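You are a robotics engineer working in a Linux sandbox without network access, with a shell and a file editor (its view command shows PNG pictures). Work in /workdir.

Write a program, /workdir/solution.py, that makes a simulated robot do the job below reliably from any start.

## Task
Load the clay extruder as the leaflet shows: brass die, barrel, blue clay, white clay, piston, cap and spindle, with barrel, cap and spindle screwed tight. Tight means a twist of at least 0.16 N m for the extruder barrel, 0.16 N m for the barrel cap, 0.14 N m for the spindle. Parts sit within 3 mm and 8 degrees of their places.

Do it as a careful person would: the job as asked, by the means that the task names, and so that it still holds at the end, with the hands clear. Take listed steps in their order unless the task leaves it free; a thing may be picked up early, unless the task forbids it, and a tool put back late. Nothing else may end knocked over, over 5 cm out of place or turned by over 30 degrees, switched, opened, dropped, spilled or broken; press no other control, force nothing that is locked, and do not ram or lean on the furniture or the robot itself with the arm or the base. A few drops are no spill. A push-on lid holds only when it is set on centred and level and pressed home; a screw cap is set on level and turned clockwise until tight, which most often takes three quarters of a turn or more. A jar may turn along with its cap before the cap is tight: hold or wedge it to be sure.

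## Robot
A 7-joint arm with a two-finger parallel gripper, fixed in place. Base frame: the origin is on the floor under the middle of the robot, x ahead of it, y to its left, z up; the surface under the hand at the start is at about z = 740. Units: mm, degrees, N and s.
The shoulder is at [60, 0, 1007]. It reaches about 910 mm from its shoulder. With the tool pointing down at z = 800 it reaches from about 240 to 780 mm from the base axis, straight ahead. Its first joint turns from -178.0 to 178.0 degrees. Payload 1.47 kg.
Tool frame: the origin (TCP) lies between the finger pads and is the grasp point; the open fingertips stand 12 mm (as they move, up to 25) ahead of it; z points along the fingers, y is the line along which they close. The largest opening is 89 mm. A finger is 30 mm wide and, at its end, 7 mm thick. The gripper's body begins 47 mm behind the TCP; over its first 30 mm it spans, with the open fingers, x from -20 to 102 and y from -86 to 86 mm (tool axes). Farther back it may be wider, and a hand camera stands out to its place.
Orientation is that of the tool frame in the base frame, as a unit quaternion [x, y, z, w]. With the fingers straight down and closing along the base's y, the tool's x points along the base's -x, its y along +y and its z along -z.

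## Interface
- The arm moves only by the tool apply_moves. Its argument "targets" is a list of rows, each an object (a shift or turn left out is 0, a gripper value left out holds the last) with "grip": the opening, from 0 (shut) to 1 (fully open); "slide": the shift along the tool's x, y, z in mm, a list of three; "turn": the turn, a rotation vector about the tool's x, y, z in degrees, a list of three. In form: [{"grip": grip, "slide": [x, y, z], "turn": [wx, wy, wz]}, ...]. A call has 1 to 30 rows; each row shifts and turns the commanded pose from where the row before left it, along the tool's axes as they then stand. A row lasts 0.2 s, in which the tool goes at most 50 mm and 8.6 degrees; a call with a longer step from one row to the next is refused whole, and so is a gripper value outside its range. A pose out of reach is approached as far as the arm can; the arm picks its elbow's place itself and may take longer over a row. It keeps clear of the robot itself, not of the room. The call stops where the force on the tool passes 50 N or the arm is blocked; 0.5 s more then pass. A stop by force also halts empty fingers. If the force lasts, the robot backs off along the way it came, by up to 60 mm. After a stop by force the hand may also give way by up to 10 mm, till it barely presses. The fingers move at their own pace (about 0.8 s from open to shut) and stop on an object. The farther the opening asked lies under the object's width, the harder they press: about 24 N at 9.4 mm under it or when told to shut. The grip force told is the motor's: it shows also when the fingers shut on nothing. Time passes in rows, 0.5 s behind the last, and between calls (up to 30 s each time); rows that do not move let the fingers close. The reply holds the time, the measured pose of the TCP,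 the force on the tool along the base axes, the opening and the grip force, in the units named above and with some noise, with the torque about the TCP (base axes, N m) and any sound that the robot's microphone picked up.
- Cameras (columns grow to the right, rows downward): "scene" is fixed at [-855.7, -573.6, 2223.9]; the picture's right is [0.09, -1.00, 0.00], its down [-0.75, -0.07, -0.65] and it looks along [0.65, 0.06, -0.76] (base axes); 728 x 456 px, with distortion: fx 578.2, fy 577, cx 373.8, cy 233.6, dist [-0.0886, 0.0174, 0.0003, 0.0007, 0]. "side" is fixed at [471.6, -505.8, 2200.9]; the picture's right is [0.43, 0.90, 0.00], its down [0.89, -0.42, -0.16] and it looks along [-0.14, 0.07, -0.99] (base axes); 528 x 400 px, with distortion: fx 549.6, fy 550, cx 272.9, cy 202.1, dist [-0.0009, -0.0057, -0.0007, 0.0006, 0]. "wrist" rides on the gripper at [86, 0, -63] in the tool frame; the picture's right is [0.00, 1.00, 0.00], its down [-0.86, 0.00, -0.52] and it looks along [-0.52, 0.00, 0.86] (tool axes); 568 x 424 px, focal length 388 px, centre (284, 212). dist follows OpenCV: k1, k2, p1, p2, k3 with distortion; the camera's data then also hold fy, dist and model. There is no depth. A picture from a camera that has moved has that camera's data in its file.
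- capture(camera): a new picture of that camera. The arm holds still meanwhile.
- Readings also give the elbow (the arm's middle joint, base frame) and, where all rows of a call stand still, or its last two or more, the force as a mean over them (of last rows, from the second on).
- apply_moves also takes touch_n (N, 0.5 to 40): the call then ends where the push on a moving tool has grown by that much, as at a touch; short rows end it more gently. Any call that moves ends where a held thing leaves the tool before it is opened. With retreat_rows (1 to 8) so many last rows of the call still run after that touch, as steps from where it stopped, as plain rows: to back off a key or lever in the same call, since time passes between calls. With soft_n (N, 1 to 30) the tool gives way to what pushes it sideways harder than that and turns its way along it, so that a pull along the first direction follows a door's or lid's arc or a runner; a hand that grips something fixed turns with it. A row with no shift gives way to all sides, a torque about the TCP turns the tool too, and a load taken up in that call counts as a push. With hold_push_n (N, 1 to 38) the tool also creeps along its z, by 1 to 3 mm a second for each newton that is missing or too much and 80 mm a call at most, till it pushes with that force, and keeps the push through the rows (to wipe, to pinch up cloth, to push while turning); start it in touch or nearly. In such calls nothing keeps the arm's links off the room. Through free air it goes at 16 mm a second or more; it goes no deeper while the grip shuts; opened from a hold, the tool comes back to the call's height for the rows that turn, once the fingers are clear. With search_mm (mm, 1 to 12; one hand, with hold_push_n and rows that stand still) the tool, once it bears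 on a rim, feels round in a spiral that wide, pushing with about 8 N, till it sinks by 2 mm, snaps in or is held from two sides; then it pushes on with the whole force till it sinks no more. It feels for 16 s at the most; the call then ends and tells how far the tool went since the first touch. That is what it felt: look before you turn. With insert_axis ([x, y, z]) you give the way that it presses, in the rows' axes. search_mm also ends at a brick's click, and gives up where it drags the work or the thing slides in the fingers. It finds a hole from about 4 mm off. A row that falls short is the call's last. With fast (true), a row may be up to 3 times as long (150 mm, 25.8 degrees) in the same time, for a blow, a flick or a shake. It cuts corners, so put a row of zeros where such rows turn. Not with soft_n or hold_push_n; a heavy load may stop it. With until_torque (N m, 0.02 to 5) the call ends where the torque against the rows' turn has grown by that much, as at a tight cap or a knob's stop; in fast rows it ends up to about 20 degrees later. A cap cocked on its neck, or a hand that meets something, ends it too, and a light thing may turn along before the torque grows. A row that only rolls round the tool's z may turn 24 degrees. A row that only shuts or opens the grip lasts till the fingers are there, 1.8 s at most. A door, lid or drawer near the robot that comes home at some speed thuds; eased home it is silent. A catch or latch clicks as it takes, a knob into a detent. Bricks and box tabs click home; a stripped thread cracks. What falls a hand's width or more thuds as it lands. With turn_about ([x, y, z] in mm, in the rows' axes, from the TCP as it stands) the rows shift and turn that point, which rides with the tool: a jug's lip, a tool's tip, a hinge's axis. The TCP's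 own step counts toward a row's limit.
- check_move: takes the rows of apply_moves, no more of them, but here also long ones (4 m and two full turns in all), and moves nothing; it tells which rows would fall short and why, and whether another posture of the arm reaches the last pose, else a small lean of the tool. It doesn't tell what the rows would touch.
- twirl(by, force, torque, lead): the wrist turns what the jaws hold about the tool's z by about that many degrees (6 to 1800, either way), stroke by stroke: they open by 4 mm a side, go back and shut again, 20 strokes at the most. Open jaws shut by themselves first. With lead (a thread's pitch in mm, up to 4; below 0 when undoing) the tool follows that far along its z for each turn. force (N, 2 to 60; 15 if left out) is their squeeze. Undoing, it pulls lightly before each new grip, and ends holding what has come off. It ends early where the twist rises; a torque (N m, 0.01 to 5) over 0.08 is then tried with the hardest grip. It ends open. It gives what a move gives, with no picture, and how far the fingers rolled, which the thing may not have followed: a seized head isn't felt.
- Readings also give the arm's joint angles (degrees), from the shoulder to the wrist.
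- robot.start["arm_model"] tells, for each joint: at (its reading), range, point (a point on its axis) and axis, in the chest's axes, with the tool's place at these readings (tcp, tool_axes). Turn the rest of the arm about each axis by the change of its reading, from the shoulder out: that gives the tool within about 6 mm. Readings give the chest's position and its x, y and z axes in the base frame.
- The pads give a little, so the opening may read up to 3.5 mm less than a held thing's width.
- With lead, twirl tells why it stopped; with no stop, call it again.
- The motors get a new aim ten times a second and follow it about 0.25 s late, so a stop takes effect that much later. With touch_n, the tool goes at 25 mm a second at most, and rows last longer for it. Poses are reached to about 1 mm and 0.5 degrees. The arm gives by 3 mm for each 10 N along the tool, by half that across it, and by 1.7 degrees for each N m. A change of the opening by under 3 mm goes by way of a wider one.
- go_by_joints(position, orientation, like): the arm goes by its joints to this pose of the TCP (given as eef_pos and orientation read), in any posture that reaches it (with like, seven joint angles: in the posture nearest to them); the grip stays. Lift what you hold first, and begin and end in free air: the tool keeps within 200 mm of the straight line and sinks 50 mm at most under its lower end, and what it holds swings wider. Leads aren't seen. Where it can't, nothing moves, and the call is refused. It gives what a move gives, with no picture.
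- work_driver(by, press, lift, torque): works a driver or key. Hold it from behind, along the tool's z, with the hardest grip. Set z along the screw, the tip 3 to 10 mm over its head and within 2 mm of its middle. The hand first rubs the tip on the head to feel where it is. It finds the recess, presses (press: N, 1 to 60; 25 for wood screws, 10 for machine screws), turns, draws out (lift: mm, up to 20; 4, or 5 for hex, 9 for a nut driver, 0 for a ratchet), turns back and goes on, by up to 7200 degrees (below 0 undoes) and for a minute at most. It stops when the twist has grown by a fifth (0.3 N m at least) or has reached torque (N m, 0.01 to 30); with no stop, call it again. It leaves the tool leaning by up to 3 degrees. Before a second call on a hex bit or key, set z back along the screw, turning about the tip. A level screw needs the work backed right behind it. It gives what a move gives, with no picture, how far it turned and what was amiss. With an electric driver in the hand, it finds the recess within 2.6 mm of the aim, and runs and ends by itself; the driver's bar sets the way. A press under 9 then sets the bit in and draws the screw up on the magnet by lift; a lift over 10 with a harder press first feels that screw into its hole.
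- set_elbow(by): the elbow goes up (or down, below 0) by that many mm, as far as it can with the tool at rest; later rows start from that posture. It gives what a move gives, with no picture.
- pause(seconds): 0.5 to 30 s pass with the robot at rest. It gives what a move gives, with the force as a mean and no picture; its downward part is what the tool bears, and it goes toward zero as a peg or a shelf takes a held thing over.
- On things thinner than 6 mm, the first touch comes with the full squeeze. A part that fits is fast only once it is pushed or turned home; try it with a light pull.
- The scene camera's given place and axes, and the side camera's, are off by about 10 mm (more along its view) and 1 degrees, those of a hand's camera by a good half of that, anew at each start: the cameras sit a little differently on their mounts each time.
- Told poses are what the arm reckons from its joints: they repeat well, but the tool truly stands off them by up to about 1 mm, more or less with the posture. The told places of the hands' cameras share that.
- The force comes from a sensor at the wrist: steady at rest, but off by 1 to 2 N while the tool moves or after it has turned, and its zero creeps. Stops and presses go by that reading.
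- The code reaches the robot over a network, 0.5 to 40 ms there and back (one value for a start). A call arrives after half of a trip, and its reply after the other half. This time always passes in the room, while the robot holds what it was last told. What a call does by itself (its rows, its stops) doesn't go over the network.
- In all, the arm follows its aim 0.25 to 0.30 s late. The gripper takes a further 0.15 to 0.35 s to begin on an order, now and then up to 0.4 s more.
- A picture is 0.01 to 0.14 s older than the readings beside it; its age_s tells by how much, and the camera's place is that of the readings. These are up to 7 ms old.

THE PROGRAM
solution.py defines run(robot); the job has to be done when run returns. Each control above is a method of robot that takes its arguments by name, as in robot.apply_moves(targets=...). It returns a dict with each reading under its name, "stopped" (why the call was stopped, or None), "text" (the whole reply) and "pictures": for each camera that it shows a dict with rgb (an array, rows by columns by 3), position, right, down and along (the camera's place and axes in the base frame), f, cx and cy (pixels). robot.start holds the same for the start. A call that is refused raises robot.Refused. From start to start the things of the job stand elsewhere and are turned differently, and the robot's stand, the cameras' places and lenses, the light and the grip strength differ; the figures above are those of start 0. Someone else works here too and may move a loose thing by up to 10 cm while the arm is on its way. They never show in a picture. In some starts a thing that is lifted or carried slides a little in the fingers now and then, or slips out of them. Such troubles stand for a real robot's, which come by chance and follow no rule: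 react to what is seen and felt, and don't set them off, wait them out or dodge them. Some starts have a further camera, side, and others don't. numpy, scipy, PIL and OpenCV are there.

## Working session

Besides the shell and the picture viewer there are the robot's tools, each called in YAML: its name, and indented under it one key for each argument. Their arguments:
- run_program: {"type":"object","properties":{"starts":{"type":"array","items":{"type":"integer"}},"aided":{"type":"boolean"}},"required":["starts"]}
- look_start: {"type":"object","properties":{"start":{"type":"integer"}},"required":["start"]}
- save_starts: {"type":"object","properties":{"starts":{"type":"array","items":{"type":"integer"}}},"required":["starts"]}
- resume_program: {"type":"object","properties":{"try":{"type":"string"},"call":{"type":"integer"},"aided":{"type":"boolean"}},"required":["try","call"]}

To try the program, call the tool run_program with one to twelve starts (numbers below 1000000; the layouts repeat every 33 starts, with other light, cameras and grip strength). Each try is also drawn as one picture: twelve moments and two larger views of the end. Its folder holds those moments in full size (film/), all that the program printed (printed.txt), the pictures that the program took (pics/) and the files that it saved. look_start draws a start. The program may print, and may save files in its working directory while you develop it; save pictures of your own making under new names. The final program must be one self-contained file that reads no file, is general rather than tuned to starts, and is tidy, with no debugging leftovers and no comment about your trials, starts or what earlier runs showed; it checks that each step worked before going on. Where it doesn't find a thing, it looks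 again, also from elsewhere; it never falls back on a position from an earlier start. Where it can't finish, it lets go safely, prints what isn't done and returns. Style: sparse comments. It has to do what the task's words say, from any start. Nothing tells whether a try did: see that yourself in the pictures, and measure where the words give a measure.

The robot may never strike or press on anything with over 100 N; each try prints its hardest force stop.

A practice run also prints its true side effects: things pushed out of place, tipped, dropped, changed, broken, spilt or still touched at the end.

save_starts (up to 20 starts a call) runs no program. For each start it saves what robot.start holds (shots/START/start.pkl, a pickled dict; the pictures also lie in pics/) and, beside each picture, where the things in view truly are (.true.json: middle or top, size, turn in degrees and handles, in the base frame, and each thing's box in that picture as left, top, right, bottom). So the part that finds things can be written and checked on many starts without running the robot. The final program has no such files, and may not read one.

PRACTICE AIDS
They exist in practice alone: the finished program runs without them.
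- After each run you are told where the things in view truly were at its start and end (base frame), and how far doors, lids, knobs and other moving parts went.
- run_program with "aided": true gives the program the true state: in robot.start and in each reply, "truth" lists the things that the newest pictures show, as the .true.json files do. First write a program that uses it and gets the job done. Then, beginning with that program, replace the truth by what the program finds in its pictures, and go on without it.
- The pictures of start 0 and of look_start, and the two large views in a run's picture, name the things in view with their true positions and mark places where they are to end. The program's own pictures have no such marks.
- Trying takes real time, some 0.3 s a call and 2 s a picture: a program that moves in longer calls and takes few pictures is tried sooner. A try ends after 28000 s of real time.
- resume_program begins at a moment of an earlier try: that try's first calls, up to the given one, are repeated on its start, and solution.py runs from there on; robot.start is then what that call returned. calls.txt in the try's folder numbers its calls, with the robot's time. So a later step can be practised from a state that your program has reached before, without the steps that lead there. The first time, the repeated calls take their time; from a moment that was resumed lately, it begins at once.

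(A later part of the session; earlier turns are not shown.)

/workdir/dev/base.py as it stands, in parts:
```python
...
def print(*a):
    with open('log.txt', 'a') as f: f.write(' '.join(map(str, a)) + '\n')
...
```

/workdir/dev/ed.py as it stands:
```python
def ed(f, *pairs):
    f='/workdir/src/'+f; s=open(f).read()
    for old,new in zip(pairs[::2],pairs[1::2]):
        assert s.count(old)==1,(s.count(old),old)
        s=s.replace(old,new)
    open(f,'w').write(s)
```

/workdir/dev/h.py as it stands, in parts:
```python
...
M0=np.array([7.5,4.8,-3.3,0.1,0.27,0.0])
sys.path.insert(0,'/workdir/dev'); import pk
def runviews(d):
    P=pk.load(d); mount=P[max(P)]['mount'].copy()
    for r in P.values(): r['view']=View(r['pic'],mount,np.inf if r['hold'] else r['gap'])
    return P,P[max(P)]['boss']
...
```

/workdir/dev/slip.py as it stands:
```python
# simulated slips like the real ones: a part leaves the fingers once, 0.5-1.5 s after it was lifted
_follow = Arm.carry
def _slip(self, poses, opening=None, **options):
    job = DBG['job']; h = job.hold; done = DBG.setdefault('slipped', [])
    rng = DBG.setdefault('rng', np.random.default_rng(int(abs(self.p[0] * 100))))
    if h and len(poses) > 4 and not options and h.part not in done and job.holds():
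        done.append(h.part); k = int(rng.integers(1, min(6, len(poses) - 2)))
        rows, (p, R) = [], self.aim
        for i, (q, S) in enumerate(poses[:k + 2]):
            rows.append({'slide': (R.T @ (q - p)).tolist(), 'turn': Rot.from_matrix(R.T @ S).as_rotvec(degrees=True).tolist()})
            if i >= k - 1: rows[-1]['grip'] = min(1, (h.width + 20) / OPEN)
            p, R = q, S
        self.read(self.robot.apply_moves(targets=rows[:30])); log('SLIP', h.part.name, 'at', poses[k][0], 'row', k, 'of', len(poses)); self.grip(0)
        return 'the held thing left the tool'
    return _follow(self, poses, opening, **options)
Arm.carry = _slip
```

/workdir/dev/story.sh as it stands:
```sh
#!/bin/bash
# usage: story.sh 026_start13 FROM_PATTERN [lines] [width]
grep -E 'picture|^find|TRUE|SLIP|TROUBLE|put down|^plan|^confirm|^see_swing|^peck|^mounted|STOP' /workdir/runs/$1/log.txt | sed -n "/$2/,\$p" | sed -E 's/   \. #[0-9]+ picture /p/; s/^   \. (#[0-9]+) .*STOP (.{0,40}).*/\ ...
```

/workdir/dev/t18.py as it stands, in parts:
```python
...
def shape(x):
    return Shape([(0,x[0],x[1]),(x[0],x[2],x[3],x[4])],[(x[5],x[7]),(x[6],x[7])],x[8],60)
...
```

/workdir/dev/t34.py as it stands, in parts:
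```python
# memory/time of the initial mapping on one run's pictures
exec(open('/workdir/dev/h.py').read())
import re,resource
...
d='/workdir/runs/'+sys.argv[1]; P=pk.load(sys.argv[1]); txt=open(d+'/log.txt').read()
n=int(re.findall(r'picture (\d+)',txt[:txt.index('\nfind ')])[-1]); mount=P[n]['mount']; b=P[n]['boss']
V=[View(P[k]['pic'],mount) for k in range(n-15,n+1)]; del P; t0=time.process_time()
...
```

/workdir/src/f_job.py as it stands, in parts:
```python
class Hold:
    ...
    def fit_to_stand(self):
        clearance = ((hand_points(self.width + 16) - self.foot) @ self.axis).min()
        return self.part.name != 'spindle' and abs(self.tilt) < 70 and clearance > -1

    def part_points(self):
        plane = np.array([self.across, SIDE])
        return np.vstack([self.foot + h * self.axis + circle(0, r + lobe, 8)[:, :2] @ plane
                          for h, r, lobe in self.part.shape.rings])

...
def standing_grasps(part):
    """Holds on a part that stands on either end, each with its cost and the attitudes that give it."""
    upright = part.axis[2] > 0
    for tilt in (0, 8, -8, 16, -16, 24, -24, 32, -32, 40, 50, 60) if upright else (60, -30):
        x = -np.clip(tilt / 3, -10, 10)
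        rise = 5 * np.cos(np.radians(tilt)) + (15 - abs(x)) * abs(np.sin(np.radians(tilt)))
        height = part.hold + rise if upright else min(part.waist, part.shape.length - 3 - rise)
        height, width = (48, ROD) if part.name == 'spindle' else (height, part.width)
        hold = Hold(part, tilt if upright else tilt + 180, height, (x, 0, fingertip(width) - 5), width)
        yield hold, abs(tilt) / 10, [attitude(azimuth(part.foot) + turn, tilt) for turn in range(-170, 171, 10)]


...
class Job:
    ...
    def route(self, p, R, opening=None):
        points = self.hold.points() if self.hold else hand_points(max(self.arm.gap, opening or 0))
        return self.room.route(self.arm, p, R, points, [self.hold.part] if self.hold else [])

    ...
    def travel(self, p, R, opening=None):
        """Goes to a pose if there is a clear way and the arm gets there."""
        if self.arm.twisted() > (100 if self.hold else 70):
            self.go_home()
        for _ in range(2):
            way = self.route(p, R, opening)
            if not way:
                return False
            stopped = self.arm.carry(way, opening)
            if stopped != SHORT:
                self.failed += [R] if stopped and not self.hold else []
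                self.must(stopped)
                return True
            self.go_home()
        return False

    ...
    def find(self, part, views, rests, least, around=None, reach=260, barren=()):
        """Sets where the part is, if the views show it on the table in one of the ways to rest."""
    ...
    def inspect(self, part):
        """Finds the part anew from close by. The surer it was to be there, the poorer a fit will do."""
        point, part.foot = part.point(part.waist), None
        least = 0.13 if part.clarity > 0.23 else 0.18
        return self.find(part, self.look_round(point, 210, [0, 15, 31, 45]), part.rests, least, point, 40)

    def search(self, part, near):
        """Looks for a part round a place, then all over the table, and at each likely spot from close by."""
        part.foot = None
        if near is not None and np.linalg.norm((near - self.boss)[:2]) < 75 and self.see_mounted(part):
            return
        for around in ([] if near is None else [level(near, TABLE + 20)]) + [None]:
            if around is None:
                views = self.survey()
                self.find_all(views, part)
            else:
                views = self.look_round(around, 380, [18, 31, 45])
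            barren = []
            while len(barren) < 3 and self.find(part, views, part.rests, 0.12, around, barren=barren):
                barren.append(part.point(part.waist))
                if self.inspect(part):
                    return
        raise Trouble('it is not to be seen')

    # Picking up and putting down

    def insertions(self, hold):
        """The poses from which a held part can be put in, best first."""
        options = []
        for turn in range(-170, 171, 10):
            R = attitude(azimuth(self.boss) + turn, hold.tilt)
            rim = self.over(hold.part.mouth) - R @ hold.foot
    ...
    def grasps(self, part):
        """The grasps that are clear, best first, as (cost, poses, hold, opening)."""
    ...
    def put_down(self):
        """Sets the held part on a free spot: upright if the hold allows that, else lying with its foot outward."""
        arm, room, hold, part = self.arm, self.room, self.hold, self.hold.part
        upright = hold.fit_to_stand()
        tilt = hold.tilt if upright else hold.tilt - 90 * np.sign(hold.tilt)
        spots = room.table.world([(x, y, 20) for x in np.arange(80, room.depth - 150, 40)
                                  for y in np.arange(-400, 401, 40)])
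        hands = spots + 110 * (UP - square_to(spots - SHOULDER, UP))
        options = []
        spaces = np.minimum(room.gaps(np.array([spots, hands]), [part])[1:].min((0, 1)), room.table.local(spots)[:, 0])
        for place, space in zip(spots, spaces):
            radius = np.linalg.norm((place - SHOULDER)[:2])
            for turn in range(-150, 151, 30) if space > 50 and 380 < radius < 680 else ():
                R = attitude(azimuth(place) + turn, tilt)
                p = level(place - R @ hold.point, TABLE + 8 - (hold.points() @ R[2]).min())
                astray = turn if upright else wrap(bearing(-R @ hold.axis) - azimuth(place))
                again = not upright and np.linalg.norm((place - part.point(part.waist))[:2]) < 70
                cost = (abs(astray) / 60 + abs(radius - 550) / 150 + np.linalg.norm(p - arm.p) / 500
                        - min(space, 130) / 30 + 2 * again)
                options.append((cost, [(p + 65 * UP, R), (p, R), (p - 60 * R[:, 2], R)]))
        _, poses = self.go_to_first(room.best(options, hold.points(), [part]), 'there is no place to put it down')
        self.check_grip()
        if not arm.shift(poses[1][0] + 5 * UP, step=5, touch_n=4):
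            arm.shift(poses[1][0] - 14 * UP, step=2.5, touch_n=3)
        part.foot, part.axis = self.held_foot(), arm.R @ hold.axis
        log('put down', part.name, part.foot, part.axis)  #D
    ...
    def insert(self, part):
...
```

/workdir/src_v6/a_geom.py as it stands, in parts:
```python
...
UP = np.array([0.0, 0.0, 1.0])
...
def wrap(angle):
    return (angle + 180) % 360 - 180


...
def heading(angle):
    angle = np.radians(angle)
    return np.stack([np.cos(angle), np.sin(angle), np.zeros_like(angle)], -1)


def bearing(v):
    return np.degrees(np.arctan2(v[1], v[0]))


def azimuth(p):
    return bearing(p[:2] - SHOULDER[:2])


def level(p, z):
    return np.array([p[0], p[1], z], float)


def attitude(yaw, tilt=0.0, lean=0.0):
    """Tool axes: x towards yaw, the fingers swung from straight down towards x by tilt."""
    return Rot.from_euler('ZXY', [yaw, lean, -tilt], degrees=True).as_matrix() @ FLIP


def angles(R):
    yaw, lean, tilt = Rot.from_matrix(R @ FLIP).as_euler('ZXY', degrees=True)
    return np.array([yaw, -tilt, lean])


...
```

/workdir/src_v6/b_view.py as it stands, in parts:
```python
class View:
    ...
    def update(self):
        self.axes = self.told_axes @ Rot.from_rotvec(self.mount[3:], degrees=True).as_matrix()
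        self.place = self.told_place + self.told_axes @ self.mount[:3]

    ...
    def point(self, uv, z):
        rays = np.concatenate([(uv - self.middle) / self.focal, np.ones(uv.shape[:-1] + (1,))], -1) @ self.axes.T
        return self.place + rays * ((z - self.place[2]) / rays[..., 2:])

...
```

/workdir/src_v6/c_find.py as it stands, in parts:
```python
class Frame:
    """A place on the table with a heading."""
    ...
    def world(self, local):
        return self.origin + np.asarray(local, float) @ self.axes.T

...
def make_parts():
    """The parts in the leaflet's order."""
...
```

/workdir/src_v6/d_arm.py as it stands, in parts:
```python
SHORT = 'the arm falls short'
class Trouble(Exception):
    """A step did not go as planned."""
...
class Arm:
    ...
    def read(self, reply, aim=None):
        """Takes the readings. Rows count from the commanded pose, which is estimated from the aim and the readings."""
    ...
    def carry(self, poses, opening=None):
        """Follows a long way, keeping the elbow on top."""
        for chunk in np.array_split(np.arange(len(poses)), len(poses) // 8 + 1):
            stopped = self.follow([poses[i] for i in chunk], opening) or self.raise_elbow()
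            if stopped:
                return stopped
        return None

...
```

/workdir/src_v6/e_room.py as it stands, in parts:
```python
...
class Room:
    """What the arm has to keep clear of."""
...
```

run_program:
  starts: [2,3,7,12,19,22,27,30]
  aided: true

```text
start 2: the program ran to its end; ended at 1074 s after 524 calls; force stops 0; side effects: none; picture: runs/041_start2/film.png
truly, at the start (base frame, mm): brass die middle [531.0, -321.0, 774.0], turned -106.0 degrees; blue clay slug middle [291.0, -228.0, 753.0], turned -96.0 degrees; white clay slug middle [247.0, -362.0, 753.0], turned -155.0 degrees; piston middle [371.0, -309.0, 751.0], turned 151.0 degrees; extruder barrel middle [423.0, -191.0, 792.0], turned 53.0 degrees; barrel cap middle [231.0, -442.0, 755.0], turned 144.0 degrees; spindle middle [308.0, -490.0, 763.0], turned -41.0 degrees; leaflet middle [236.0, -765.0, 873.0], turned -134.0 degrees
truly, at the end (base frame, mm): brass die middle [308.0, -372.0, 812.0], turned -47.0 degrees; blue clay slug middle [307.0, -370.0, 837.0], turned -116.0 degrees; white clay slug middle [309.0, -371.0, 864.0], turned 10.0 degrees; piston middle [308.0, -371.0, 889.0], turned 18.0 degrees; extruder barrel middle [308.0, -371.0, 853.0], turned 15.0 degrees; barrel cap middle [308.0, -371.0, 906.0], turned 165.0 degrees; spindle middle [308.0, -371.0, 945.0], turned 44.0 degrees; black die middle [518.0, -370.0, 774.0], turned -106.0 degrees; steel die middle [546.0, -273.0, 774.0], turned -106.0 degrees; die rack middle [526.0, -346.0, 758.0], turned -106.0 degrees

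start 3: the program ran to its end; ended at 1984 s after 856 calls; force stops 0; side effects: none; picture: runs/041_start3/film.png
truly, at the start (base frame, mm): brass die middle [472.0, -338.0, 774.0], turned -139.0 degrees; blue clay slug middle [35.0, -544.0, 753.0], turned 145.0 degrees; white clay slug middle [183.0, -535.0, 753.0], turned -32.0 degrees; piston middle [305.0, -277.0, 751.0], turned 100.0 degrees; extruder barrel middle [74.0, -467.0, 792.0], turned 148.0 degrees; barrel cap middle [479.0, -559.0, 755.0], turned -17.0 degrees; spindle middle [123.0, -604.0, 763.0], turned 130.0 degrees
truly, at the end (base frame, mm): brass die middle [237.0, -513.0, 812.0], turned 111.0 degrees; blue clay slug middle [-29.0, -608.0, 753.0], turned 113.0 degrees; white clay slug middle [183.0, -535.0, 753.0], turned -32.0 degrees; piston middle [305.0, -277.0, 751.0], turned 100.0 degrees; extruder barrel middle [-14.0, -666.0, 776.0], turned -160.0 degrees; barrel cap middle [479.0, -559.0, 755.0], turned -17.0 degrees; spindle middle [127.0, -608.0, 763.0], turned 141.0 degrees
Not done: barrel, blue clay, white clay, piston, cap, spindle. Stopped at the barrel: it is not to be seen

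start 7: the program ran to its end; ended at 1518 s after 813 calls; force stops 0; side effects: ext barrel was dropped, not set down; ext cap was dropped, not set down; ext spindle was dropped, not set down; picture: runs/041_start7/film.png
truly, at the start (base frame, mm): brass die middle [340.0, 528.0, 774.0], turned -70.0 degrees; blue clay slug middle [562.0, 279.0, 753.0], turned -47.0 degrees; white clay slug middle [579.0, 178.0, 753.0], turned -10.0 degrees; piston middle [316.0, 377.0, 751.0], turned 53.0 degrees; extruder barrel middle [450.0, 302.0, 792.0], turned 52.0 degrees; barrel cap middle [625.0, 83.0, 755.0], turned -75.0 degrees; spindle middle [223.0, 471.0, 763.0], turned -138.0 degrees; black die middle [356.0, 481.0, 774.0], turned -70.0 degrees
truly, at the end (base frame, mm): brass die middle [478.0, 414.0, 812.0], turned -72.0 degrees; blue clay slug middle [477.0, 413.0, 837.0], turned 127.0 degrees; white clay slug middle [477.0, 414.0, 864.0], turned 18.0 degrees; extruder barrel middle [477.0, 414.0, 853.0], turned 160.0 degrees; barrel cap middle [477.0, 414.0, 906.0], turned -93.0 degrees; spindle middle [478.0, 414.0, 945.0], turned 113.0 degrees; black die middle [356.0, 480.0, 774.0], turned -71.0 degrees; die rack middle [347.0, 504.0, 758.0], turned -71.0 degrees; steel die middle [323.0, 575.0, 774.0], turned -71.0 degrees

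start 12: the program ran to its end; ended at 599 s after 364 calls; force stops 0; side effects: none; picture: runs/041_start12/film.png
truly, at the start (base frame, mm): brass die middle [220.0, 505.0, 774.0], turned -62.0 degrees; blue clay slug middle [565.0, 241.0, 753.0], turned 107.0 degrees; white clay slug middle [368.0, 342.0, 753.0], turned 137.0 degrees; piston middle [517.0, 512.0, 751.0], turned 124.0 degrees; extruder barrel middle [432.0, 208.0, 792.0], turned 125.0 degrees; barrel cap middle [580.0, 445.0, 755.0], turned 155.0 degrees; spindle middle [442.0, 464.0, 763.0], turned 84.0 degrees
truly, at the end (base frame, mm): brass die middle [399.0, 462.0, 752.0], turned -57.0 degrees; blue clay slug middle [565.0, 241.0, 753.0], turned 107.0 degrees; white clay slug middle [368.0, 342.0, 753.0], turned 137.0 degrees; piston middle [517.0, 512.0, 751.0], turned 124.0 degrees; extruder barrel middle [432.0, 208.0, 792.0], turned 125.0 degrees; barrel cap middle [580.0, 445.0, 755.0], turned 155.0 degrees; spindle middle [449.0, 473.0, 763.0], turned 69.0 degrees; black die middle [243.0, 461.0, 774.0], turned -62.0 degrees; die rack middle [231.0, 483.0, 758.0], turned -62.0 degrees; steel die middle [196.0, 549.0, 774.0], turned -62.0 degrees
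Not done: brass die, barrel, blue clay, white clay, piston, cap, spindle. Stopped at the brass die: there is no room to grasp it

start 19: the program ran to its end; ended at 1751 s after 1079 calls; force stops 0; side effects: ext cap on the floor; picture: runs/041_start19/film.png
truly, at the start (base frame, mm): brass die middle [235.0, 394.0, 774.0], turned -54.0 degrees; blue clay slug middle [554.0, 216.0, 753.0], turned -2.0 degrees; white clay slug middle [477.0, 190.0, 753.0], turned 22.0 degrees; piston middle [296.0, 201.0, 751.0], turned 118.0 degrees; extruder barrel middle [206.0, 559.0, 792.0], turned 104.0 degrees; barrel cap middle [455.0, 94.0, 755.0], turned -37.0 degrees; spindle middle [425.0, 426.0, 763.0], turned 130.0 degrees; steel die middle [206.0, 435.0, 774.0], turned -54.0 degrees; black die middle [265.0, 354.0, 774.0], turned -54.0 degrees; die rack middle [250.0, 374.0, 758.0], turned -54.0 degrees
truly, at the end (base frame, mm): brass die middle [406.0, 272.0, 812.0], turned -38.0 degrees; blue clay slug middle [406.0, 271.0, 837.0], turned -11.0 degrees; white clay slug middle [406.0, 273.0, 864.0], turned -2.0 degrees; piston middle [406.0, 273.0, 889.0], turned 19.0 degrees; extruder barrel middle [407.0, 272.0, 853.0], turned -159.0 degrees; barrel cap middle [368.0, -428.0, 19.0], turned 9.0 degrees; spindle middle [486.0, 461.0, 755.0], turned 127.0 degrees; steel die middle [206.0, 435.0, 774.0], turned -54.0 degrees; black die middle [265.0, 354.0, 774.0], turned -54.0 degrees; die rack middle [250.0, 374.0, 758.0], turned -54.0 degrees
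Not done: cap, spindle. Stopped at the cap: it is not to be seen

start 22: the program ran to its end; ended at 1278 s after 668 calls; force stops 0; side effects: none; picture: runs/041_start22/film.png
truly, at the start (base frame, mm): brass die middle [188.0, 572.0, 774.0], turned -46.0 degrees; blue clay slug middle [258.0, 289.0, 753.0], turned 126.0 degrees; white clay slug middle [413.0, 91.0, 753.0], turned 5.0 degrees; piston middle [221.0, 364.0, 751.0], turned 111.0 degrees; extruder barrel middle [370.0, 465.0, 792.0], turned -43.0 degrees; barrel cap middle [476.0, 256.0, 755.0], turned 18.0 degrees; spindle middle [132.0, 504.0, 763.0], turned 62.0 degrees; leaflet middle [739.0, 254.0, 873.0], turned -42.0 degrees; black die middle [223.0, 535.0, 774.0], turned -46.0 degrees; die rack middle [206.0, 554.0, 758.0], turned -46.0 degrees
truly, at the end (base frame, mm): brass die middle [371.0, 307.0, 812.0], turned 23.0 degrees; blue clay slug middle [370.0, 307.0, 837.0], turned 111.0 degrees; white clay slug middle [372.0, 307.0, 864.0], turned 48.0 degrees; piston middle [371.0, 308.0, 889.0], turned -22.0 degrees; extruder barrel middle [371.0, 308.0, 853.0], turned -59.0 degrees; barrel cap middle [371.0, 308.0, 906.0], turned 88.0 degrees; spindle middle [371.0, 308.0, 945.0], turned -100.0 degrees; black die middle [224.0, 536.0, 774.0], turned -46.0 degrees

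start 27: the program ran to its end; ended at 1184 s after 594 calls; force stops 0; side effects: none; picture: runs/041_start27/film.png
truly, at the start (base frame, mm): brass die middle [583.0, 534.0, 774.0], turned -42.0 degrees; blue clay slug middle [736.0, 17.0, 753.0], turned -102.0 degrees; white clay slug middle [680.0, 87.0, 753.0], turned -126.0 degrees; piston middle [512.0, 411.0, 751.0], turned 116.0 degrees; extruder barrel middle [433.0, 354.0, 792.0], turned 155.0 degrees; barrel cap middle [468.0, 201.0, 755.0], turned 134.0 degrees; spindle middle [605.0, 194.0, 763.0], turned 8.0 degrees
truly, at the end (base frame, mm): brass die middle [583.0, 309.0, 812.0], turned 65.0 degrees; blue clay slug middle [583.0, 307.0, 837.0], turned 7.0 degrees; white clay slug middle [583.0, 307.0, 864.0], turned -123.0 degrees; piston middle [583.0, 308.0, 889.0], turned 108.0 degrees; extruder barrel middle [583.0, 308.0, 853.0], turned -157.0 degrees; barrel cap middle [583.0, 308.0, 906.0], turned 159.0 degrees; spindle middle [583.0, 308.0, 945.0], turned -71.0 degrees

start 30: the program ran to its end; ended at 2868 s after 1499 calls; force stops 0; side effects: ext spindle on the floor; picture: runs/041_start30/film.png
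truly, at the start (base frame, mm): brass die middle [298.0, 511.0, 774.0], turned -58.0 degrees; blue clay slug middle [609.0, 365.0, 753.0], turned 96.0 degrees; white clay slug middle [617.0, 92.0, 753.0], turned -100.0 degrees; piston middle [510.0, 439.0, 751.0], turned -176.0 degrees; extruder barrel middle [261.0, 295.0, 792.0], turned 123.0 degrees; barrel cap middle [475.0, 197.0, 755.0], turned 120.0 degrees; spindle middle [409.0, 306.0, 763.0], turned 177.0 degrees
truly, at the end (base frame, mm): brass die middle [477.0, 272.0, 812.0], turned -154.0 degrees; blue clay slug middle [476.0, 273.0, 837.0], turned 32.0 degrees; white clay slug middle [477.0, 273.0, 864.0], turned -75.0 degrees; piston middle [477.0, 272.0, 889.0], turned 6.0 degrees; extruder barrel middle [477.0, 272.0, 853.0], turned 173.0 degrees; barrel cap middle [477.0, 272.0, 906.0], turned -97.0 degrees; spindle middle [409.0, 311.0, 23.0], turned -108.0 degrees; black die middle [329.0, 471.0, 774.0], turned -56.0 degrees; die rack middle [316.0, 492.0, 758.0], turned -55.0 degrees; steel die middle [272.0, 554.0, 774.0], turned -55.0 degrees
Not done: spindle. Stopped at the spindle: it is not in the fingers
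```

```bash
cd /workdir; echo == 3; dev/story.sh 041_start3 'SLIP barrel' 22 150; echo == 12; dev/story.sh 041_start12 'SLIP brass' 9 150; echo == 30; grep -E 'SLIP|TROUBLE' runs/041_start30/log.txt | cut -c1-90 | uniq -c; dev/story.sh 041_start30 'SLIP spindle' 14 150
```

```text
== 3
SLIP barrel at [73 -467 926] row 1 of 8
TROUBLE barrel the held thing left the tool
p42 ..p44 find barrel [(0.24, 93, ([72, -634, 763])), (0.18, 58, ([79, -614 , 789])), (0.18, 66, ([79, -616, 784])), (0.09, 0, ([84, -592, 792]))]
 TRUE barrel [73, -634, 763] tilt 93 yaw -29 err [-0 -0 0] -1.0
p45 ..p47 find barrel [(0.21, 93, ([73, -634, 763])), (0.04, 58, ([68, -614, 789])), (0.03, 0, ([56, -667, 792])), (0.03, 180, ([34, -627 , 792]))]
 TRUE barrel [73, -634, 763] tilt 93 yaw -29 err [0 -0 0] -0.4
plan barrel 13 [-119 -0 0] theta 93 57
p48 confirm barrel 0.34 [-1 -1 0 ]
 TRUE barrel [73, -634, 763] tilt 93 yaw -29 err [-1 -2 0] -0.4
#233 STOP stopped in row 13: the force on the tool
put down barrel [5 -710 788 ] [-0 0 0 ]
p49 ..p51 find barrel [(0.15, 93, ([-12, -665, 763])), (0.14, 66, ([-15, -666, 784])), (0.14, 93, ([-11, -667, 763])), (0.14, 66, ([-17, -662, 784]))]
p52 ..p54 find barrel [(0.13, 58, ([-16 , -666, 789])), (0.12, 66, ([-19, -655, 784])), (0.11, 93, ([-23, -644, 763])), (0.07, 66, ([-25, -678, 784]))
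 TRUE barrel [-14, -666, 776] tilt 76 yaw -160 err [-2 -0 13] 
p55 ..p57 find barrel [(0.15, 66, ([-15, -666, 784])), (0.15, 66, ([-15, -666, 784])), (0.15, 93, ([-11 , -667, 763])), (0.15, 93, ([-11 , -667, 763])
find barrel [(0.07, 93, ([-14, -699, 763])), (0.06, 0, ([14, -845, 792])), (0.05, 180, ([148, -701, 792])), (0.03, 0, ([-219 , -724, 792]))]
p58 ..p68 find blue clay [(0.38, 0, ([-29, -607, 753])), (0.12, 0, ([182, -534, 753])), (0.06, 0, ([479, -568, 753]))]
 TRUE blue clay [-29, -608, 753] tilt 0 yaw 113 err [-0 0 0] 
find piston [(0, 0, ([304, -276, 751 ])), (0.01, 0, ([-300, -784, 751 ]))]
 TRUE piston [305, -277, 751] tilt 0 yaw 100 err [-0 0 0 ] 
find white clay [(0.41, 0, ([182, -534, 753])), (0.12, 0, ([248, -986 , 753])), (0.07, 0, ([-0, -719, 753])), (0, 0, ([26, -852, 753]))]
 TRUE white clay [183, -535, 753] tilt 0 yaw -32 err [-0 0 0] 
== 12
SLIP brass die at [333 459 904] row 5 of 13
TROUBLE brass die the held thing left the tool
p26 ..p28 find brass die [(0.25, 55, ([402, 465, 753])), (0.08, 90, ([398, 458, 758 ])), (0.08, 90, ([220, 534, 758 ])), (0.05, 90, ([194, 490, 758 ])
 TRUE brass die [399, 462, 752] tilt 180 yaw -57 err [3 3 1] 
p29 ..p31 find brass die [(0, 90, ([400, 461, 758 ])), (0.03, 55, ([408, 432, 789])), (0.02, 55, ([389, 461, 789])), (0.01, 55, ([389, 491, 789]))]
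find brass die [(0.05, 90, ([194, 490, 758 ])), (0.05, 55, ([216, 506, 789])), (0.04, 55, ([211, 498, 753])), (0.04, 0, ([185, 551, 752 ]))]
p32 ..p42 find blue clay [(0.53, 0, ([566, 240, 753])), (0, 0, ([368, 342, 753])), (0.05, 0, ([583, 455, 753])), (0.04, 0, ([827, -175, 753]))]
 TRUE blue clay [565, 241, 753] tilt 0 yaw 107 err [1 -0 0] 
find piston [(0.46, 0, ([517, 512, 751 ])), (0.03, 0, ([1013, 62, 751 ])), (0.02, 0, ([1034, 73, 751 ])), (0, 0, ([399, 462, 751 ]))]
== 30
      1 SLIP brass die at [319.1 493.7 904.8] row 2 of 15
      1 TROUBLE brass die the held thing left the tool
      1 SLIP barrel at [261.5 295.2 956.9] row 2 of 9
      1 TROUBLE barrel the held thing left the tool
      1 SLIP blue clay at [608.4 365.2 891.8] row 1 of 16
      1 TROUBLE blue clay the held thing left the tool
      1 SLIP white clay at [616.8  93.1 892.5] row 1 of 10
      1 TROUBLE white clay the held thing left the tool
      1 SLIP piston at [505.2 394.9 979. ] row 4 of 8
      1 TROUBLE piston the held thing left the tool
      7 TROUBLE piston there is no place to put it down
      1 SLIP cap at [416.1 182.1 910.7] row 5 of 21
      1 TROUBLE cap the held thing left the tool
      1 SLIP spindle at [397.6 335.8 913. ] row 2 of 22
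      1 TROUBLE spindle the held thing left the tool
      8 TROUBLE spindle it is not in the fingers
SLIP spindle at [397 335 913 ] row 2 of 22
TROUBLE spindle the held thing left the tool
p118 ..p120 find spindle [(0.14, 75, ([486, 316, 756 ])), (0.13, 180, ([481, 341, 784])), (0.12, 90, ([474, 309, 763 ])), (0.11, 90, ([491, 302, 763])
 TRUE spindle [409, 311, 23] tilt 90 yaw -108 err [70 10 741 ] -117.4
p121 ..p123 find spindle [(0.14, 75, ([507, 318, 756 ])), (0.09, 90, ([486, 328, 763 ])), (0.08, 180, ([506, 356, 784])), (0.05, 180, ([523, 324, 784]
find spindle [(0.11, 90, ([491, 302, 763])), (0.11, 90, ([484, 300, 763 ])), (0.09, 75, ([488 , 304, 756 ])), (0.08, 180, ([527, 317, 784]))]
p124 ..p134 find spindle [(0.15, 75, ([518, 298, 756 ])), (0.14, 90, ([499, 318, 763 ])), (0.14, 75, ([501, 315, 756 ])), (0.14, 75, ([529, 343, 756 ]
 TRUE spindle [409, 311, 23] tilt 90 yaw -108 err [110 -11 741 ] 157.4
p135 ..p137 find spindle [(0.14, 90, ([525, 296, 763 ])), (0, 75, ([496, 320, 756 ])), (0.09, 90, ([516, 271, 763 ])), (0.08, 180, ([564, 297, 784]))]
find spindle [(0.14, 90, ([499, 318, 763 ])), (0.14, 75, ([501, 315, 756 ])), (0.14, 75, ([529, 343, 756 ])), (0.11, 180, ([493, 352, 784]))]
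 TRUE spindle [409, 311, 23] tilt 90 yaw -108 err [91 8 748 ] -27.4
p138 ..p140 find spindle [(0.19, 75, ([504, 317, 756 ])), (0.13, 90, ([502, 317, 763 ])), (0, 180, ([498, 356, 784])), (0.01, 180, ([458, 370, 784]))]
 TRUE spindle [409, 311, 23] tilt 90 yaw -108 err [92 7 741 ] -26.7
plan spindle 21 [-42 60 -12] theta -15 67
```

```bash
cd /workdir; python3 - <<'E'
import cv2,numpy as np
ims=[cv2.imread(f'runs/041_start{s}/film.png')[600:1000,0:640] for s in (3,12,30,19)]
cv2.imwrite('pics/v.png',np.vstack([np.hstack(ims[:2]),np.hstack(ims[2:])]))
E
```

```text
(no output)
```

View /workdir/pics/v.png

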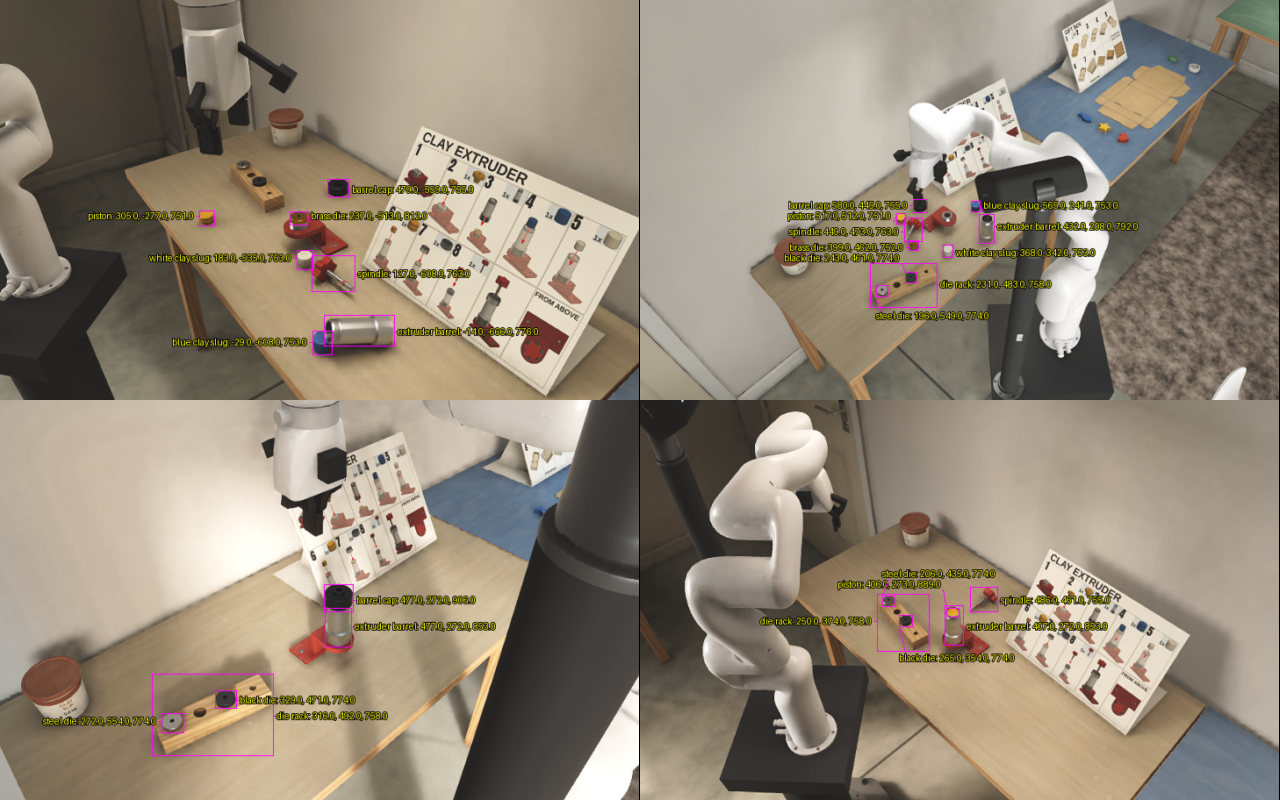

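```bash
cd /workdir; dev/story.sh 041_start30 'SLIP piston' 24 150; grep -m1 -B7 -A12 'no place to put' runs/041_start30/log.txt | cut -c1-170; for s in 2 7 19 22 27; do echo $s; grep -E 'TROUBLE' runs/041_start$s/log.txt | grep -v 'held thing' | cut -c1-90 | uniq -c | head -5; done; grep -n 'no room\|^plan\|^find brass' runs/041_start12/log.txt | sed -n 2,9p | cut -c1-120
```

```text
SLIP piston at [505 394 979 ] row 4 of 8
TROUBLE piston the held thing left the tool
p78 ..p80 find piston [(0.31, 90, ([442, 451, 756 ])), (0.18, 0, ([447, 448 , 751 ])), (0.03, 90, ([387, 407, 756 ])), (0.03, 90, ([334, 525, 756 ]))]
 TRUE piston [443, 452, 756] tilt 90 yaw -128 err [-0 -0 0 ] -0.6
p81 ..p83 find piston [(0.35, 90, ([442, 452 , 756 ])), (0.17, 0, ([445, 450, 751 ]))]
 TRUE piston [443, 452, 756] tilt 90 yaw -128 err [-0 -0 0 ] -0.6
plan piston 14 [-39 -0 0] theta -90 48
p84 confirm piston 0.37 [0 0 0 ]
 TRUE piston [443, 452, 756] tilt 90 yaw -128 err [0 0 0 ] -0.6
#409 STOP stopped in row 6: the force on the tool 
put down piston [638 77 759] [-1 -0 -0 ]
p85 ..p87 find piston [(0.33, 90, ([628, 75, 756 ])), (0.18, 0, ([630, 75, 751 ])), (0, 90, ([584, 55, 756 ]))]
 TRUE piston [629, 75, 756] tilt 90 yaw -82 err [-0 0 0 ] 0.0
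plan piston 9 [8 60 10] theta -30 48
p88 confirm piston 0.42 [-1 -0 0 ]
 TRUE piston [629, 75, 756] tilt 90 yaw -82 err [-1 0 0 ] 0.4
TROUBLE piston there is no place to put it down
TROUBLE piston there is no place to put it down
TROUBLE piston there is no place to put it down
TROUBLE piston there is no place to put it down
TROUBLE piston there is no place to put it down
TROUBLE piston there is no place to put it down
TROUBLE piston there is no place to put it down
#447 STOP stopped in row 7: the force on the tool 
   . #431 picture 88
confirm piston 0.42 [-1.7 -0.2  0. ]
  TRUE piston [629.0, 75.0, 756.0] tilt 90 yaw -82.0 err [-1.9  0.3  0. ] 0.4
   . #432 t745 [608.2  69.5 771.6] [ 8.1 60.1  9.9] F [ 0.   0.  -0.1] gap 48.0 j [  -2   26    7  132  169   38 -167]   
   . #433 t746 [608.2  69.5 771.6] [ 8.1 60.1  9.9] F [-0.1 -0.1 -0.2] gap 32.0 j [  -2   26    7  132  169   38 -167]   
  HOLD piston [629.0, 75.0, 756.0] tilt 90 mine 90.1 err(tool) [-1.  -0.2 -1.5] off axis [ 151.8 -197.6]
   . #435 t747 [608.   69.9 801.3] [ 8.  59.9 10. ] F [ 0.2  0.  -0.4] gap 32.0 j [   2   21    4  133  168   34 -164]   
TROUBLE piston there is no place to put it down
   . #436 t765 [607.8  69.8 826.3] [ 8.1 60.1  9.9] F [-0.1  0.1 -0.2] gap 32.0 j [   2   17    4  133  167   31 -162]   
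TROUBLE piston there is no place to put it down
   . #437 t782 [607.2  69.4 851.2] [ 8. 60. 10.] F [ 0.   0.1 -0.3] gap 32.0 j [   2   14    4  133  166   27 -160]   
TROUBLE piston there is no place to put it down
   . #438 t796 [606.9  69.  876.1] [ 8.1 60.1  9.9] F [ 0.1  0.  -0.2] gap 32.0 j [   2   10    4  132  164   24 -158]   
TROUBLE piston there is no place to put it down
   . #439 t811 [605.9  68.8 901. ] [ 8.1 60.1  9.9] F [ 0.   0.1 -0.3] gap 32.0 j [   2    7    4  132  162   20 -156]   
TROUBLE piston there is no place to put it down
   . #440 t827 [605.4  68.7 925.3] [ 8.  59.9 10. ] F [ 0.1  0.2 -0.3] gap 32.0 j [   2    4    5  131  160   16 -152]   
TROUBLE piston there is no place to put it down
   . #441 t840 [604.6  68.2 950.1] [ 8. 60. 10.] F [ 0.   0.3 -0.4] gap 32.0 j [   2    1    6  130  156   12 -148]   
TROUBLE piston there is no place to put it down
2
7
19
      8 TROUBLE cap it is not to be seen
22
27
95:plan brass die 2.1 [112.  -0.   0.] theta 0 52
122:find brass die [(0.25, 55, ([402.1, 465.4, 753.4])), (0.08, 90, ([398.2, 458.3, 758. ])), (0.08, 90, ([220.5, 534.5,
140:find brass die [(0.1, 90, ([400.6, 461.4, 758. ])), (0.03, 55, ([408.7, 432.4, 789.4])), (0.02, 55, ([389.9, 461.3, 
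141:find brass die [(0.05, 90, ([194.9, 490.8, 758. ])), (0.05, 55, ([216.4, 506.5, 789.4])), (0.04, 55, ([211.7, 498.5,
179:find brass die [(0.46, 180, ([400. , 462.5, 752. ])), (0.37, 0, ([399.8, 462.7, 752. ])), (0.26, 55, ([398.1, 465.9,
201:find brass die [(0.35, 180, ([399.7, 462.6, 752. ])), (0.12, 55, ([397.7, 463.6, 753.4])), (0.08, 90, ([398.2, 462. 
203:TROUBLE brass die there is no room to grasp it
216:find brass die [(0.46, 180, ([399.8, 462.4, 752. ])), (0.29, 0, ([400. , 462.2, 752. ])), (0.25, 55, ([397.9, 459.9,
```

```bash
cd /workdir; python3 - <<'E'
import sys
sys.path.insert(0,'/workdir/dev')
from ed import ed
ed('f_job.py',
"""            way = self.route(p, R, opening)
            if not way:
                return False
            stopped = self.arm.carry(way, opening)
            if stopped != SHORT:
""",
"""            way = self.route(p, R, opening)
            stopped = self.arm.carry(way, opening) if way else SHORT
            if stopped != SHORT:
""",
"""    for tilt in (0, 8, -8, 16, -16, 24, -24, 32, -32, 40, 50, 60) if upright else (60, -30):
""",
"""    for tilt in (0, 8, -8, 16, -16, 24, -24, 32, -32, 40, 50, 60) if upright else (60, -30, 0, 20, -20):
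""",
"""        yield hold, abs(tilt) / 10, [attitude(azimuth(part.foot) + turn, tilt) for turn in range(-170, 171, 10)]
""",
"""        cost = abs(tilt) / 10 + 12 * hold.stays_inverted()
        yield hold, cost, [attitude(azimuth(part.foot) + turn, tilt) for turn in range(-170, 171, 10)]
""",
"""    def part_points(self):
""",
"""    def stays_inverted(self):
        return abs(self.tilt) > 155

    def part_points(self):
""",
'''        """Sets the held part on a free spot: upright if the hold allows that, else lying with its foot outward."""
        arm, room, hold, part = self.arm, self.room, self.hold, self.hold.part
        upright = hold.fit_to_stand()
        tilt = hold.tilt if upright else hold.tilt - 90 * np.sign(hold.tilt)
''',
'''        """Sets the held part on a free spot, as near upright as the hold allows; if lying, with its foot outward."""
        arm, room, hold, part = self.arm, self.room, self.hold, self.hold.part
        slant = 0 if hold.fit_to_stand() else 180 if hold.stays_inverted() else 90
        tilt = hold.tilt - slant * np.sign(hold.tilt)
''',
"""                astray = turn if upright else wrap(bearing(-R @ hold.axis) - azimuth(place))
                again = not upright and np.linalg.norm((place - part.point(part.waist))[:2]) < 70
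""",
"""                astray = wrap(bearing(-R @ hold.axis) - azimuth(place)) if slant == 90 else turn
                again = slant > 0 and np.linalg.norm((place - part.point(part.waist))[:2]) < 70
""",
"""                if self.inspect(part):
                    return
        raise Trouble('it is not to be seen')
""",
"""                if self.inspect(part):
                    return self.follow_up(part, views, around)
        raise Trouble('it is not to be seen')

    def follow_up(self, fallen, views, around):
        \"\"\"Updates the places of the loose parts that one that fell there may have knocked away.\"\"\"
        for part in self.parts if around is not None else ():
            if part not in self.loaded + [fallen] and part.foot is not None:
                if np.linalg.norm((part.foot - around)[:2]) < 220:
                    self.find(part, views, part.rests, 0.22, part.point(part.waist), 180)
""")
E
dev/mk.sh; grep -E '^room' runs/041_start12/log.txt runs/041_start3/log.txt | cut -c1-260; cat dev/h.py | head -60
```

```text
1585 solution.py
runs/041_start12/log.txt:room 45.0 45.0 [198.  -0.  74.] 564.0 easel (([ 288.7, -315.9,    0. ]), (40.0)) [2.7 2.4] rack (([232.7, 484.3, 740. ]), (118.5)) [231.0, 483.0, 758.0]
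runs/041_start3/log.txt:room 315.0 315.0 [200.   0.  74.] 563.9999999999999 easel (([ 279.4, -333.9,    0. ]), (318.5)) [-1.2  1.5] rack (([ 451.9, -353. ,  740. ]), (40.5)) [453.0, -354.0, 758.0]
import glob,pickle,sys,os,time
for f in sorted(glob.glob('/workdir/src/[a-f]_*.py')): exec(compile(open(f).read(),f,'exec'))
np.set_printoptions(suppress=True,precision=2,linewidth=200)
def survey(d):
    saved,boss=pickle.load(open(d+'/survey.pkl','rb')); mount=np.zeros(6)
    V=[View(r['pictures']['wrist'],mount) for t,r in saved]
    if not os.path.exists(d+'/cal.npy'):
        b,n=calibrate(V,mount,boss); np.save(d+'/cal.npy',np.append(mount,b))
    x=np.load(d+'/cal.npy'); mount[:]=x[:6]
    for v in V: v.update()
    T={t['name']:t for _,r in saved for t in r['truth']}
    return V,x[6:],T
def dirs(pat='015'): return sorted(glob.glob('/workdir/runs/%s_start*'%pat),key=lambda d:int(d.split('start')[1]))
def wrist(f,mount,gap=OPEN): return View(pickle.load(open(f,"rb"))["pictures"]["wrist"],mount,gap)
M0=np.array([7.5,4.8,-3.3,0.1,0.27,0.0])
sys.path.insert(0,'/workdir/dev'); import pk
def runviews(d):
    P=pk.load(d); mount=P[max(P)]['mount'].copy()
    for r in P.values(): r['view']=View(r['pic'],mount,np.inf if r['hold'] else r['gap'])
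    return P,P[max(P)]['boss']
def log(*a): print(*a)
def dbg_part(*a): pass
dbg_room=dbg_hold=dbg_reply=dbg_part
```

```bash
cd /workdir; cat > dev/t36.py <<'E'
# offline: inverted-die fallback grasp (041_12) and follow_up on the drop pictures
exec(open('/workdir/dev/h.py').read())
import re
TN={'barrel':'extruder barrel','blue clay':'blue clay slug','white clay':'white clay slug','cap':'barrel cap'}
def log(*a): pass
def setp(part,t):
    tl=np.radians(t['tilt']); part.axis=np.sin(tl)*heading(t['yaw']+(90 if part.name=='spindle' else -90))+np.cos(tl)*UP
    part.foot=np.array(t['centre'],float)-part.axis*part.shape.length/2
def mkjob(d,boss):
    j=Job.__new__(Job); j.parts=make_parts(); j.die,j.barrel,*_,j.cap,j.spindle=j.parts; j.loaded=[];j.failed=[];j.hold=None;j.boss=boss
    l=[l for l in open(d+'/log.txt') if l.startswith('room')][0]; n=[float(x) for x in re.findall(r'-?\d+\.?\d*',l)]
    stand=Frame(boss,n[0]); table=Frame(boss-n[2]*heading(n[1]),n[1]); j.room=Room(stand,table,n[5],j.parts)
    j.room.easel=Frame(table.world([n[6],n[7],0]),n[9]); j.room.rack=Frame(np.array(n[12:15]),n[15]); return j
if sys.argv[1]=='g':
    d='/workdir/runs/041_start12'; P,boss=runviews(d); j=mkjob(d,boss); T={}
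    for n in sorted(P): T.update({t['name']:t for t in P[n]['truth']})
    for p in j.parts: setp(p,T[TN.get(p.name,p.name)])
    for g in islice(j.grasps(j.die),4): print(round(g[0],1),angles(g[1][0][1]).round(),g[2].tilt,g[3])
else:
  for d in sys.argv[1:]:
    P,boss=runviews(d); L=open(d+'/log.txt').read().split('\n')
    for i,l in enumerate(L):
        if not l.startswith('SLIP'): continue
        name=l[5:l.index(' at ')]; at=np.array([float(x) for x in re.findall(r'-?\d+\.?\d*',l)[:3]])
        ns=[]
        for m in L[i:]:
            if m.startswith('find'): break
            ns+=[int(x) for x in re.findall(r'picture (\d+)',m)]
        ns=ns[-3:]
        if len(ns)<3: continue
        before,after={},{}
        for n in sorted(P):
            if n<=ns[-1]+14: after.update({t['name']:t for t in P[n]['truth']} if n<=ns[-1]+3 else {})
            if n<ns[0]: before.update({t['name']:t for t in P[n]['truth']})
        j=mkjob(d,boss); k=[p.name for p in j.parts].index(name); j.loaded=j.parts[:k]
        for p in j.parts: setp(p,(after if p.name==name else before)[TN.get(p.name,p.name)])
        old=[p.foot for p in j.parts]; t0=time.time()
        j.follow_up(j.parts[k],[P[n]['view'] for n in ns],level(at,760))
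        out=[]
        for p,o in zip(j.parts,old):
            if p in j.loaded or p.name==name: continue
            c=p.point(p.shape.length/2); a=np.array(after[TN.get(p.name,p.name)]['centre']); b=np.array(before[TN.get(p.name,p.name)]['centre'])
            e,mv=np.linalg.norm(c-a),np.linalg.norm(a-b)
            out.append((p.name[:5]+(' moved %.0f'%mv if mv>3 else '')+(' ERR %.0f'%e if e>3 else '')) if e>3 or mv>3 else '+' if p.foot is not o else '.')
        print(d[-8:],name,out,'%.0fs'%(time.time()-t0))
E
python3 dev/t36.py g; timeout 550 python3 dev/t36.py runs/041_start{3,2,7,19} > /tmp/a.txt & timeout 550 python3 dev/t36.py runs/041_start{12,22,27,30} > /tmp/b.txt; wait; cat /tmp/a.txt /tmp/b.txt | grep -v "spindle \[\]"
```

```text
Traceback (most recent call last):
  File "/workdir/dev/t36.py", line 15, in <module>
    d='/workdir/runs/041_start12'; P,boss=runviews(d); j=mkjob(d,boss); T={}
                                          ~~~~~~~~^^^
  File "<string>", line 18, in runviews
  File "/workdir/dev/pk.py", line 4, in load
    with open(f'/workdir/runs/{d}/pics.pkl','rb') as f:
         ~~~~^^^^^^^^^^^^^^^^^^^^^^^^^^^^^^^^^^^^
FileNotFoundError: [Errno 2] No such file or directory: '/workdir/runs//workdir/runs/041_start12/pics.pkl'
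Traceback (most recent call last):
  File "/workdir/dev/t36.py", line 21, in <module>
    P,boss=runviews(d); L=open(d+'/log.txt').read().split('\n')
           ~~~~~~~~^^^
  File "<string>", line 18, in runviews
  File "/workdir/dev/pk.py", line 4, in load
    with open(f'/workdir/runs/{d}/pics.pkl','rb') as f:
         ~~~~^^^^^^^^^^^^^^^^^^^^^^^^^^^^^^^^^^^^
FileNotFoundError: [Errno 2] No such file or directory: '/workdir/runs/runs/041_start12/pics.pkl'
Traceback (most recent call last):
  File "/workdir/dev/t36.py", line 21, in <module>
    P,boss=runviews(d); L=open(d+'/log.txt').read().split('\n')
           ~~~~~~~~^^^
  File "<string>", line 18, in runviews
  File "/workdir/dev/pk.py", line 4, in load
    with open(f'/workdir/runs/{d}/pics.pkl','rb') as f:
         ~~~~^^^^^^^^^^^^^^^^^^^^^^^^^^^^^^^^^^^^
FileNotFoundError: [Errno 2] No such file or directory: '/workdir/runs/runs/041_start3/pics.pkl'
```

```bash
cd /workdir; sed -i "s/runviews(d)/runviews(os.path.basename(d))/g" dev/t36.py; python3 dev/t36.py g; timeout 520 python3 dev/t36.py runs/041_start{3,2,7,19} > /tmp/a.txt & timeout 520 python3 dev/t36.py runs/041_start{12,22,27,30} > /tmp/b.txt; wait; cat /tmp/a.txt /tmp/b.txt | grep -v "spindle \[\]" | tr -d "',"
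```

```text
18.9 [44. -0.  0.] -180 52
19.0 [34. -0.  0.] -180 52
19.0 [54. -0.  0.] -180 52
19.1 [64. -0.  0.] -180 52
1_start3 brass die [. . . + + .] 5s
1_start3 barrel [blue  moved 91 + . . spind moved 6] 11s
1_start2 brass die [. + . + . .] 14s
1_start2 barrel [+ . + . .] 3s
1_start2 blue clay [+ + + .] 4s
1_start2 white clay [+ + +] 10s
1_start2 piston [+ .] 3s
1_start2 cap [+] 8s
1_start7 brass die [. . . + . .] 28s
1_start7 barrel [+ . + . .] 3s
1_start7 blue clay [. . . .] 1s
1_start7 white clay [. + .] 2s
1_start7 piston [. +] 7s
1_start7 cap [.] 0s
_start19 brass die [. . . + . +] 10s
_start19 barrel [. . . . .] 0s
_start19 blue clay [+ . + .] 5s
_start19 white clay [+ + .] 4s
_start19 piston [+ .] 2s
_start19 cap [.] 0s
_start12 brass die [. . + + . spind moved 11] 12s
_start22 brass die [+ + . + . +] 38s
_start22 barrel [+ . + . .] 6s
_start22 blue clay [. + + .] 3s
_start22 white clay [. + .] 2s
_start22 piston [+ .] 2s
_start22 cap [.] 0s
_start27 brass die [. . . + . .] 2s
_start27 barrel [. . + + +] 10s
_start27 blue clay [+ . . +] 6s
_start27 white clay [. + +] 8s
_start27 piston [+ .] 3s
_start27 cap [+] 7s
_start30 brass die [+ . . + . .] 24s
_start30 barrel [. . . . +] 9s
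_start30 blue clay [. + + .] 12s
_start30 white clay [. . .] 2s
_start30 piston [+ +] 12s
_start30 cap [+] 6s
```

```bash
cd /workdir; python3 - <<'E'
import sys
sys.path.insert(0,'/workdir/dev')
from ed import ed
ed('f_job.py',
"""                if self.inspect(part):
                    return self.follow_up(part, views, around)
""",
"""                if self.inspect(part):
                    if around is not None:
                        self.follow_up(part, views, around)
                    return
""",
"""        \"\"\"Updates the places of the loose parts that one that fell there may have knocked away.\"\"\"
        for part in self.parts if around is not None else ():
            if part not in self.loaded + [fallen] and part.foot is not None:
                if np.linalg.norm((part.foot - around)[:2]) < 220:
                    self.find(part, views, part.rests, 0.22, part.point(part.waist), 180)
""",
"""        \"\"\"Updates the places of the loose parts nearby, which a falling one may have knocked away.\"\"\"
        for part in self.parts:
            loose = part is not fallen and part not in self.loaded and part.foot is not None
            if loose and np.linalg.norm((part.foot - around)[:2]) < 220:
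                self.find(part, views, part.rests, 0.22, part.point(part.waist), 180)
""")
E
cp -r src src_v7; dev/mk.sh; cat dev/slip.py >> solution.py
```

```text
1587 solution.py
```

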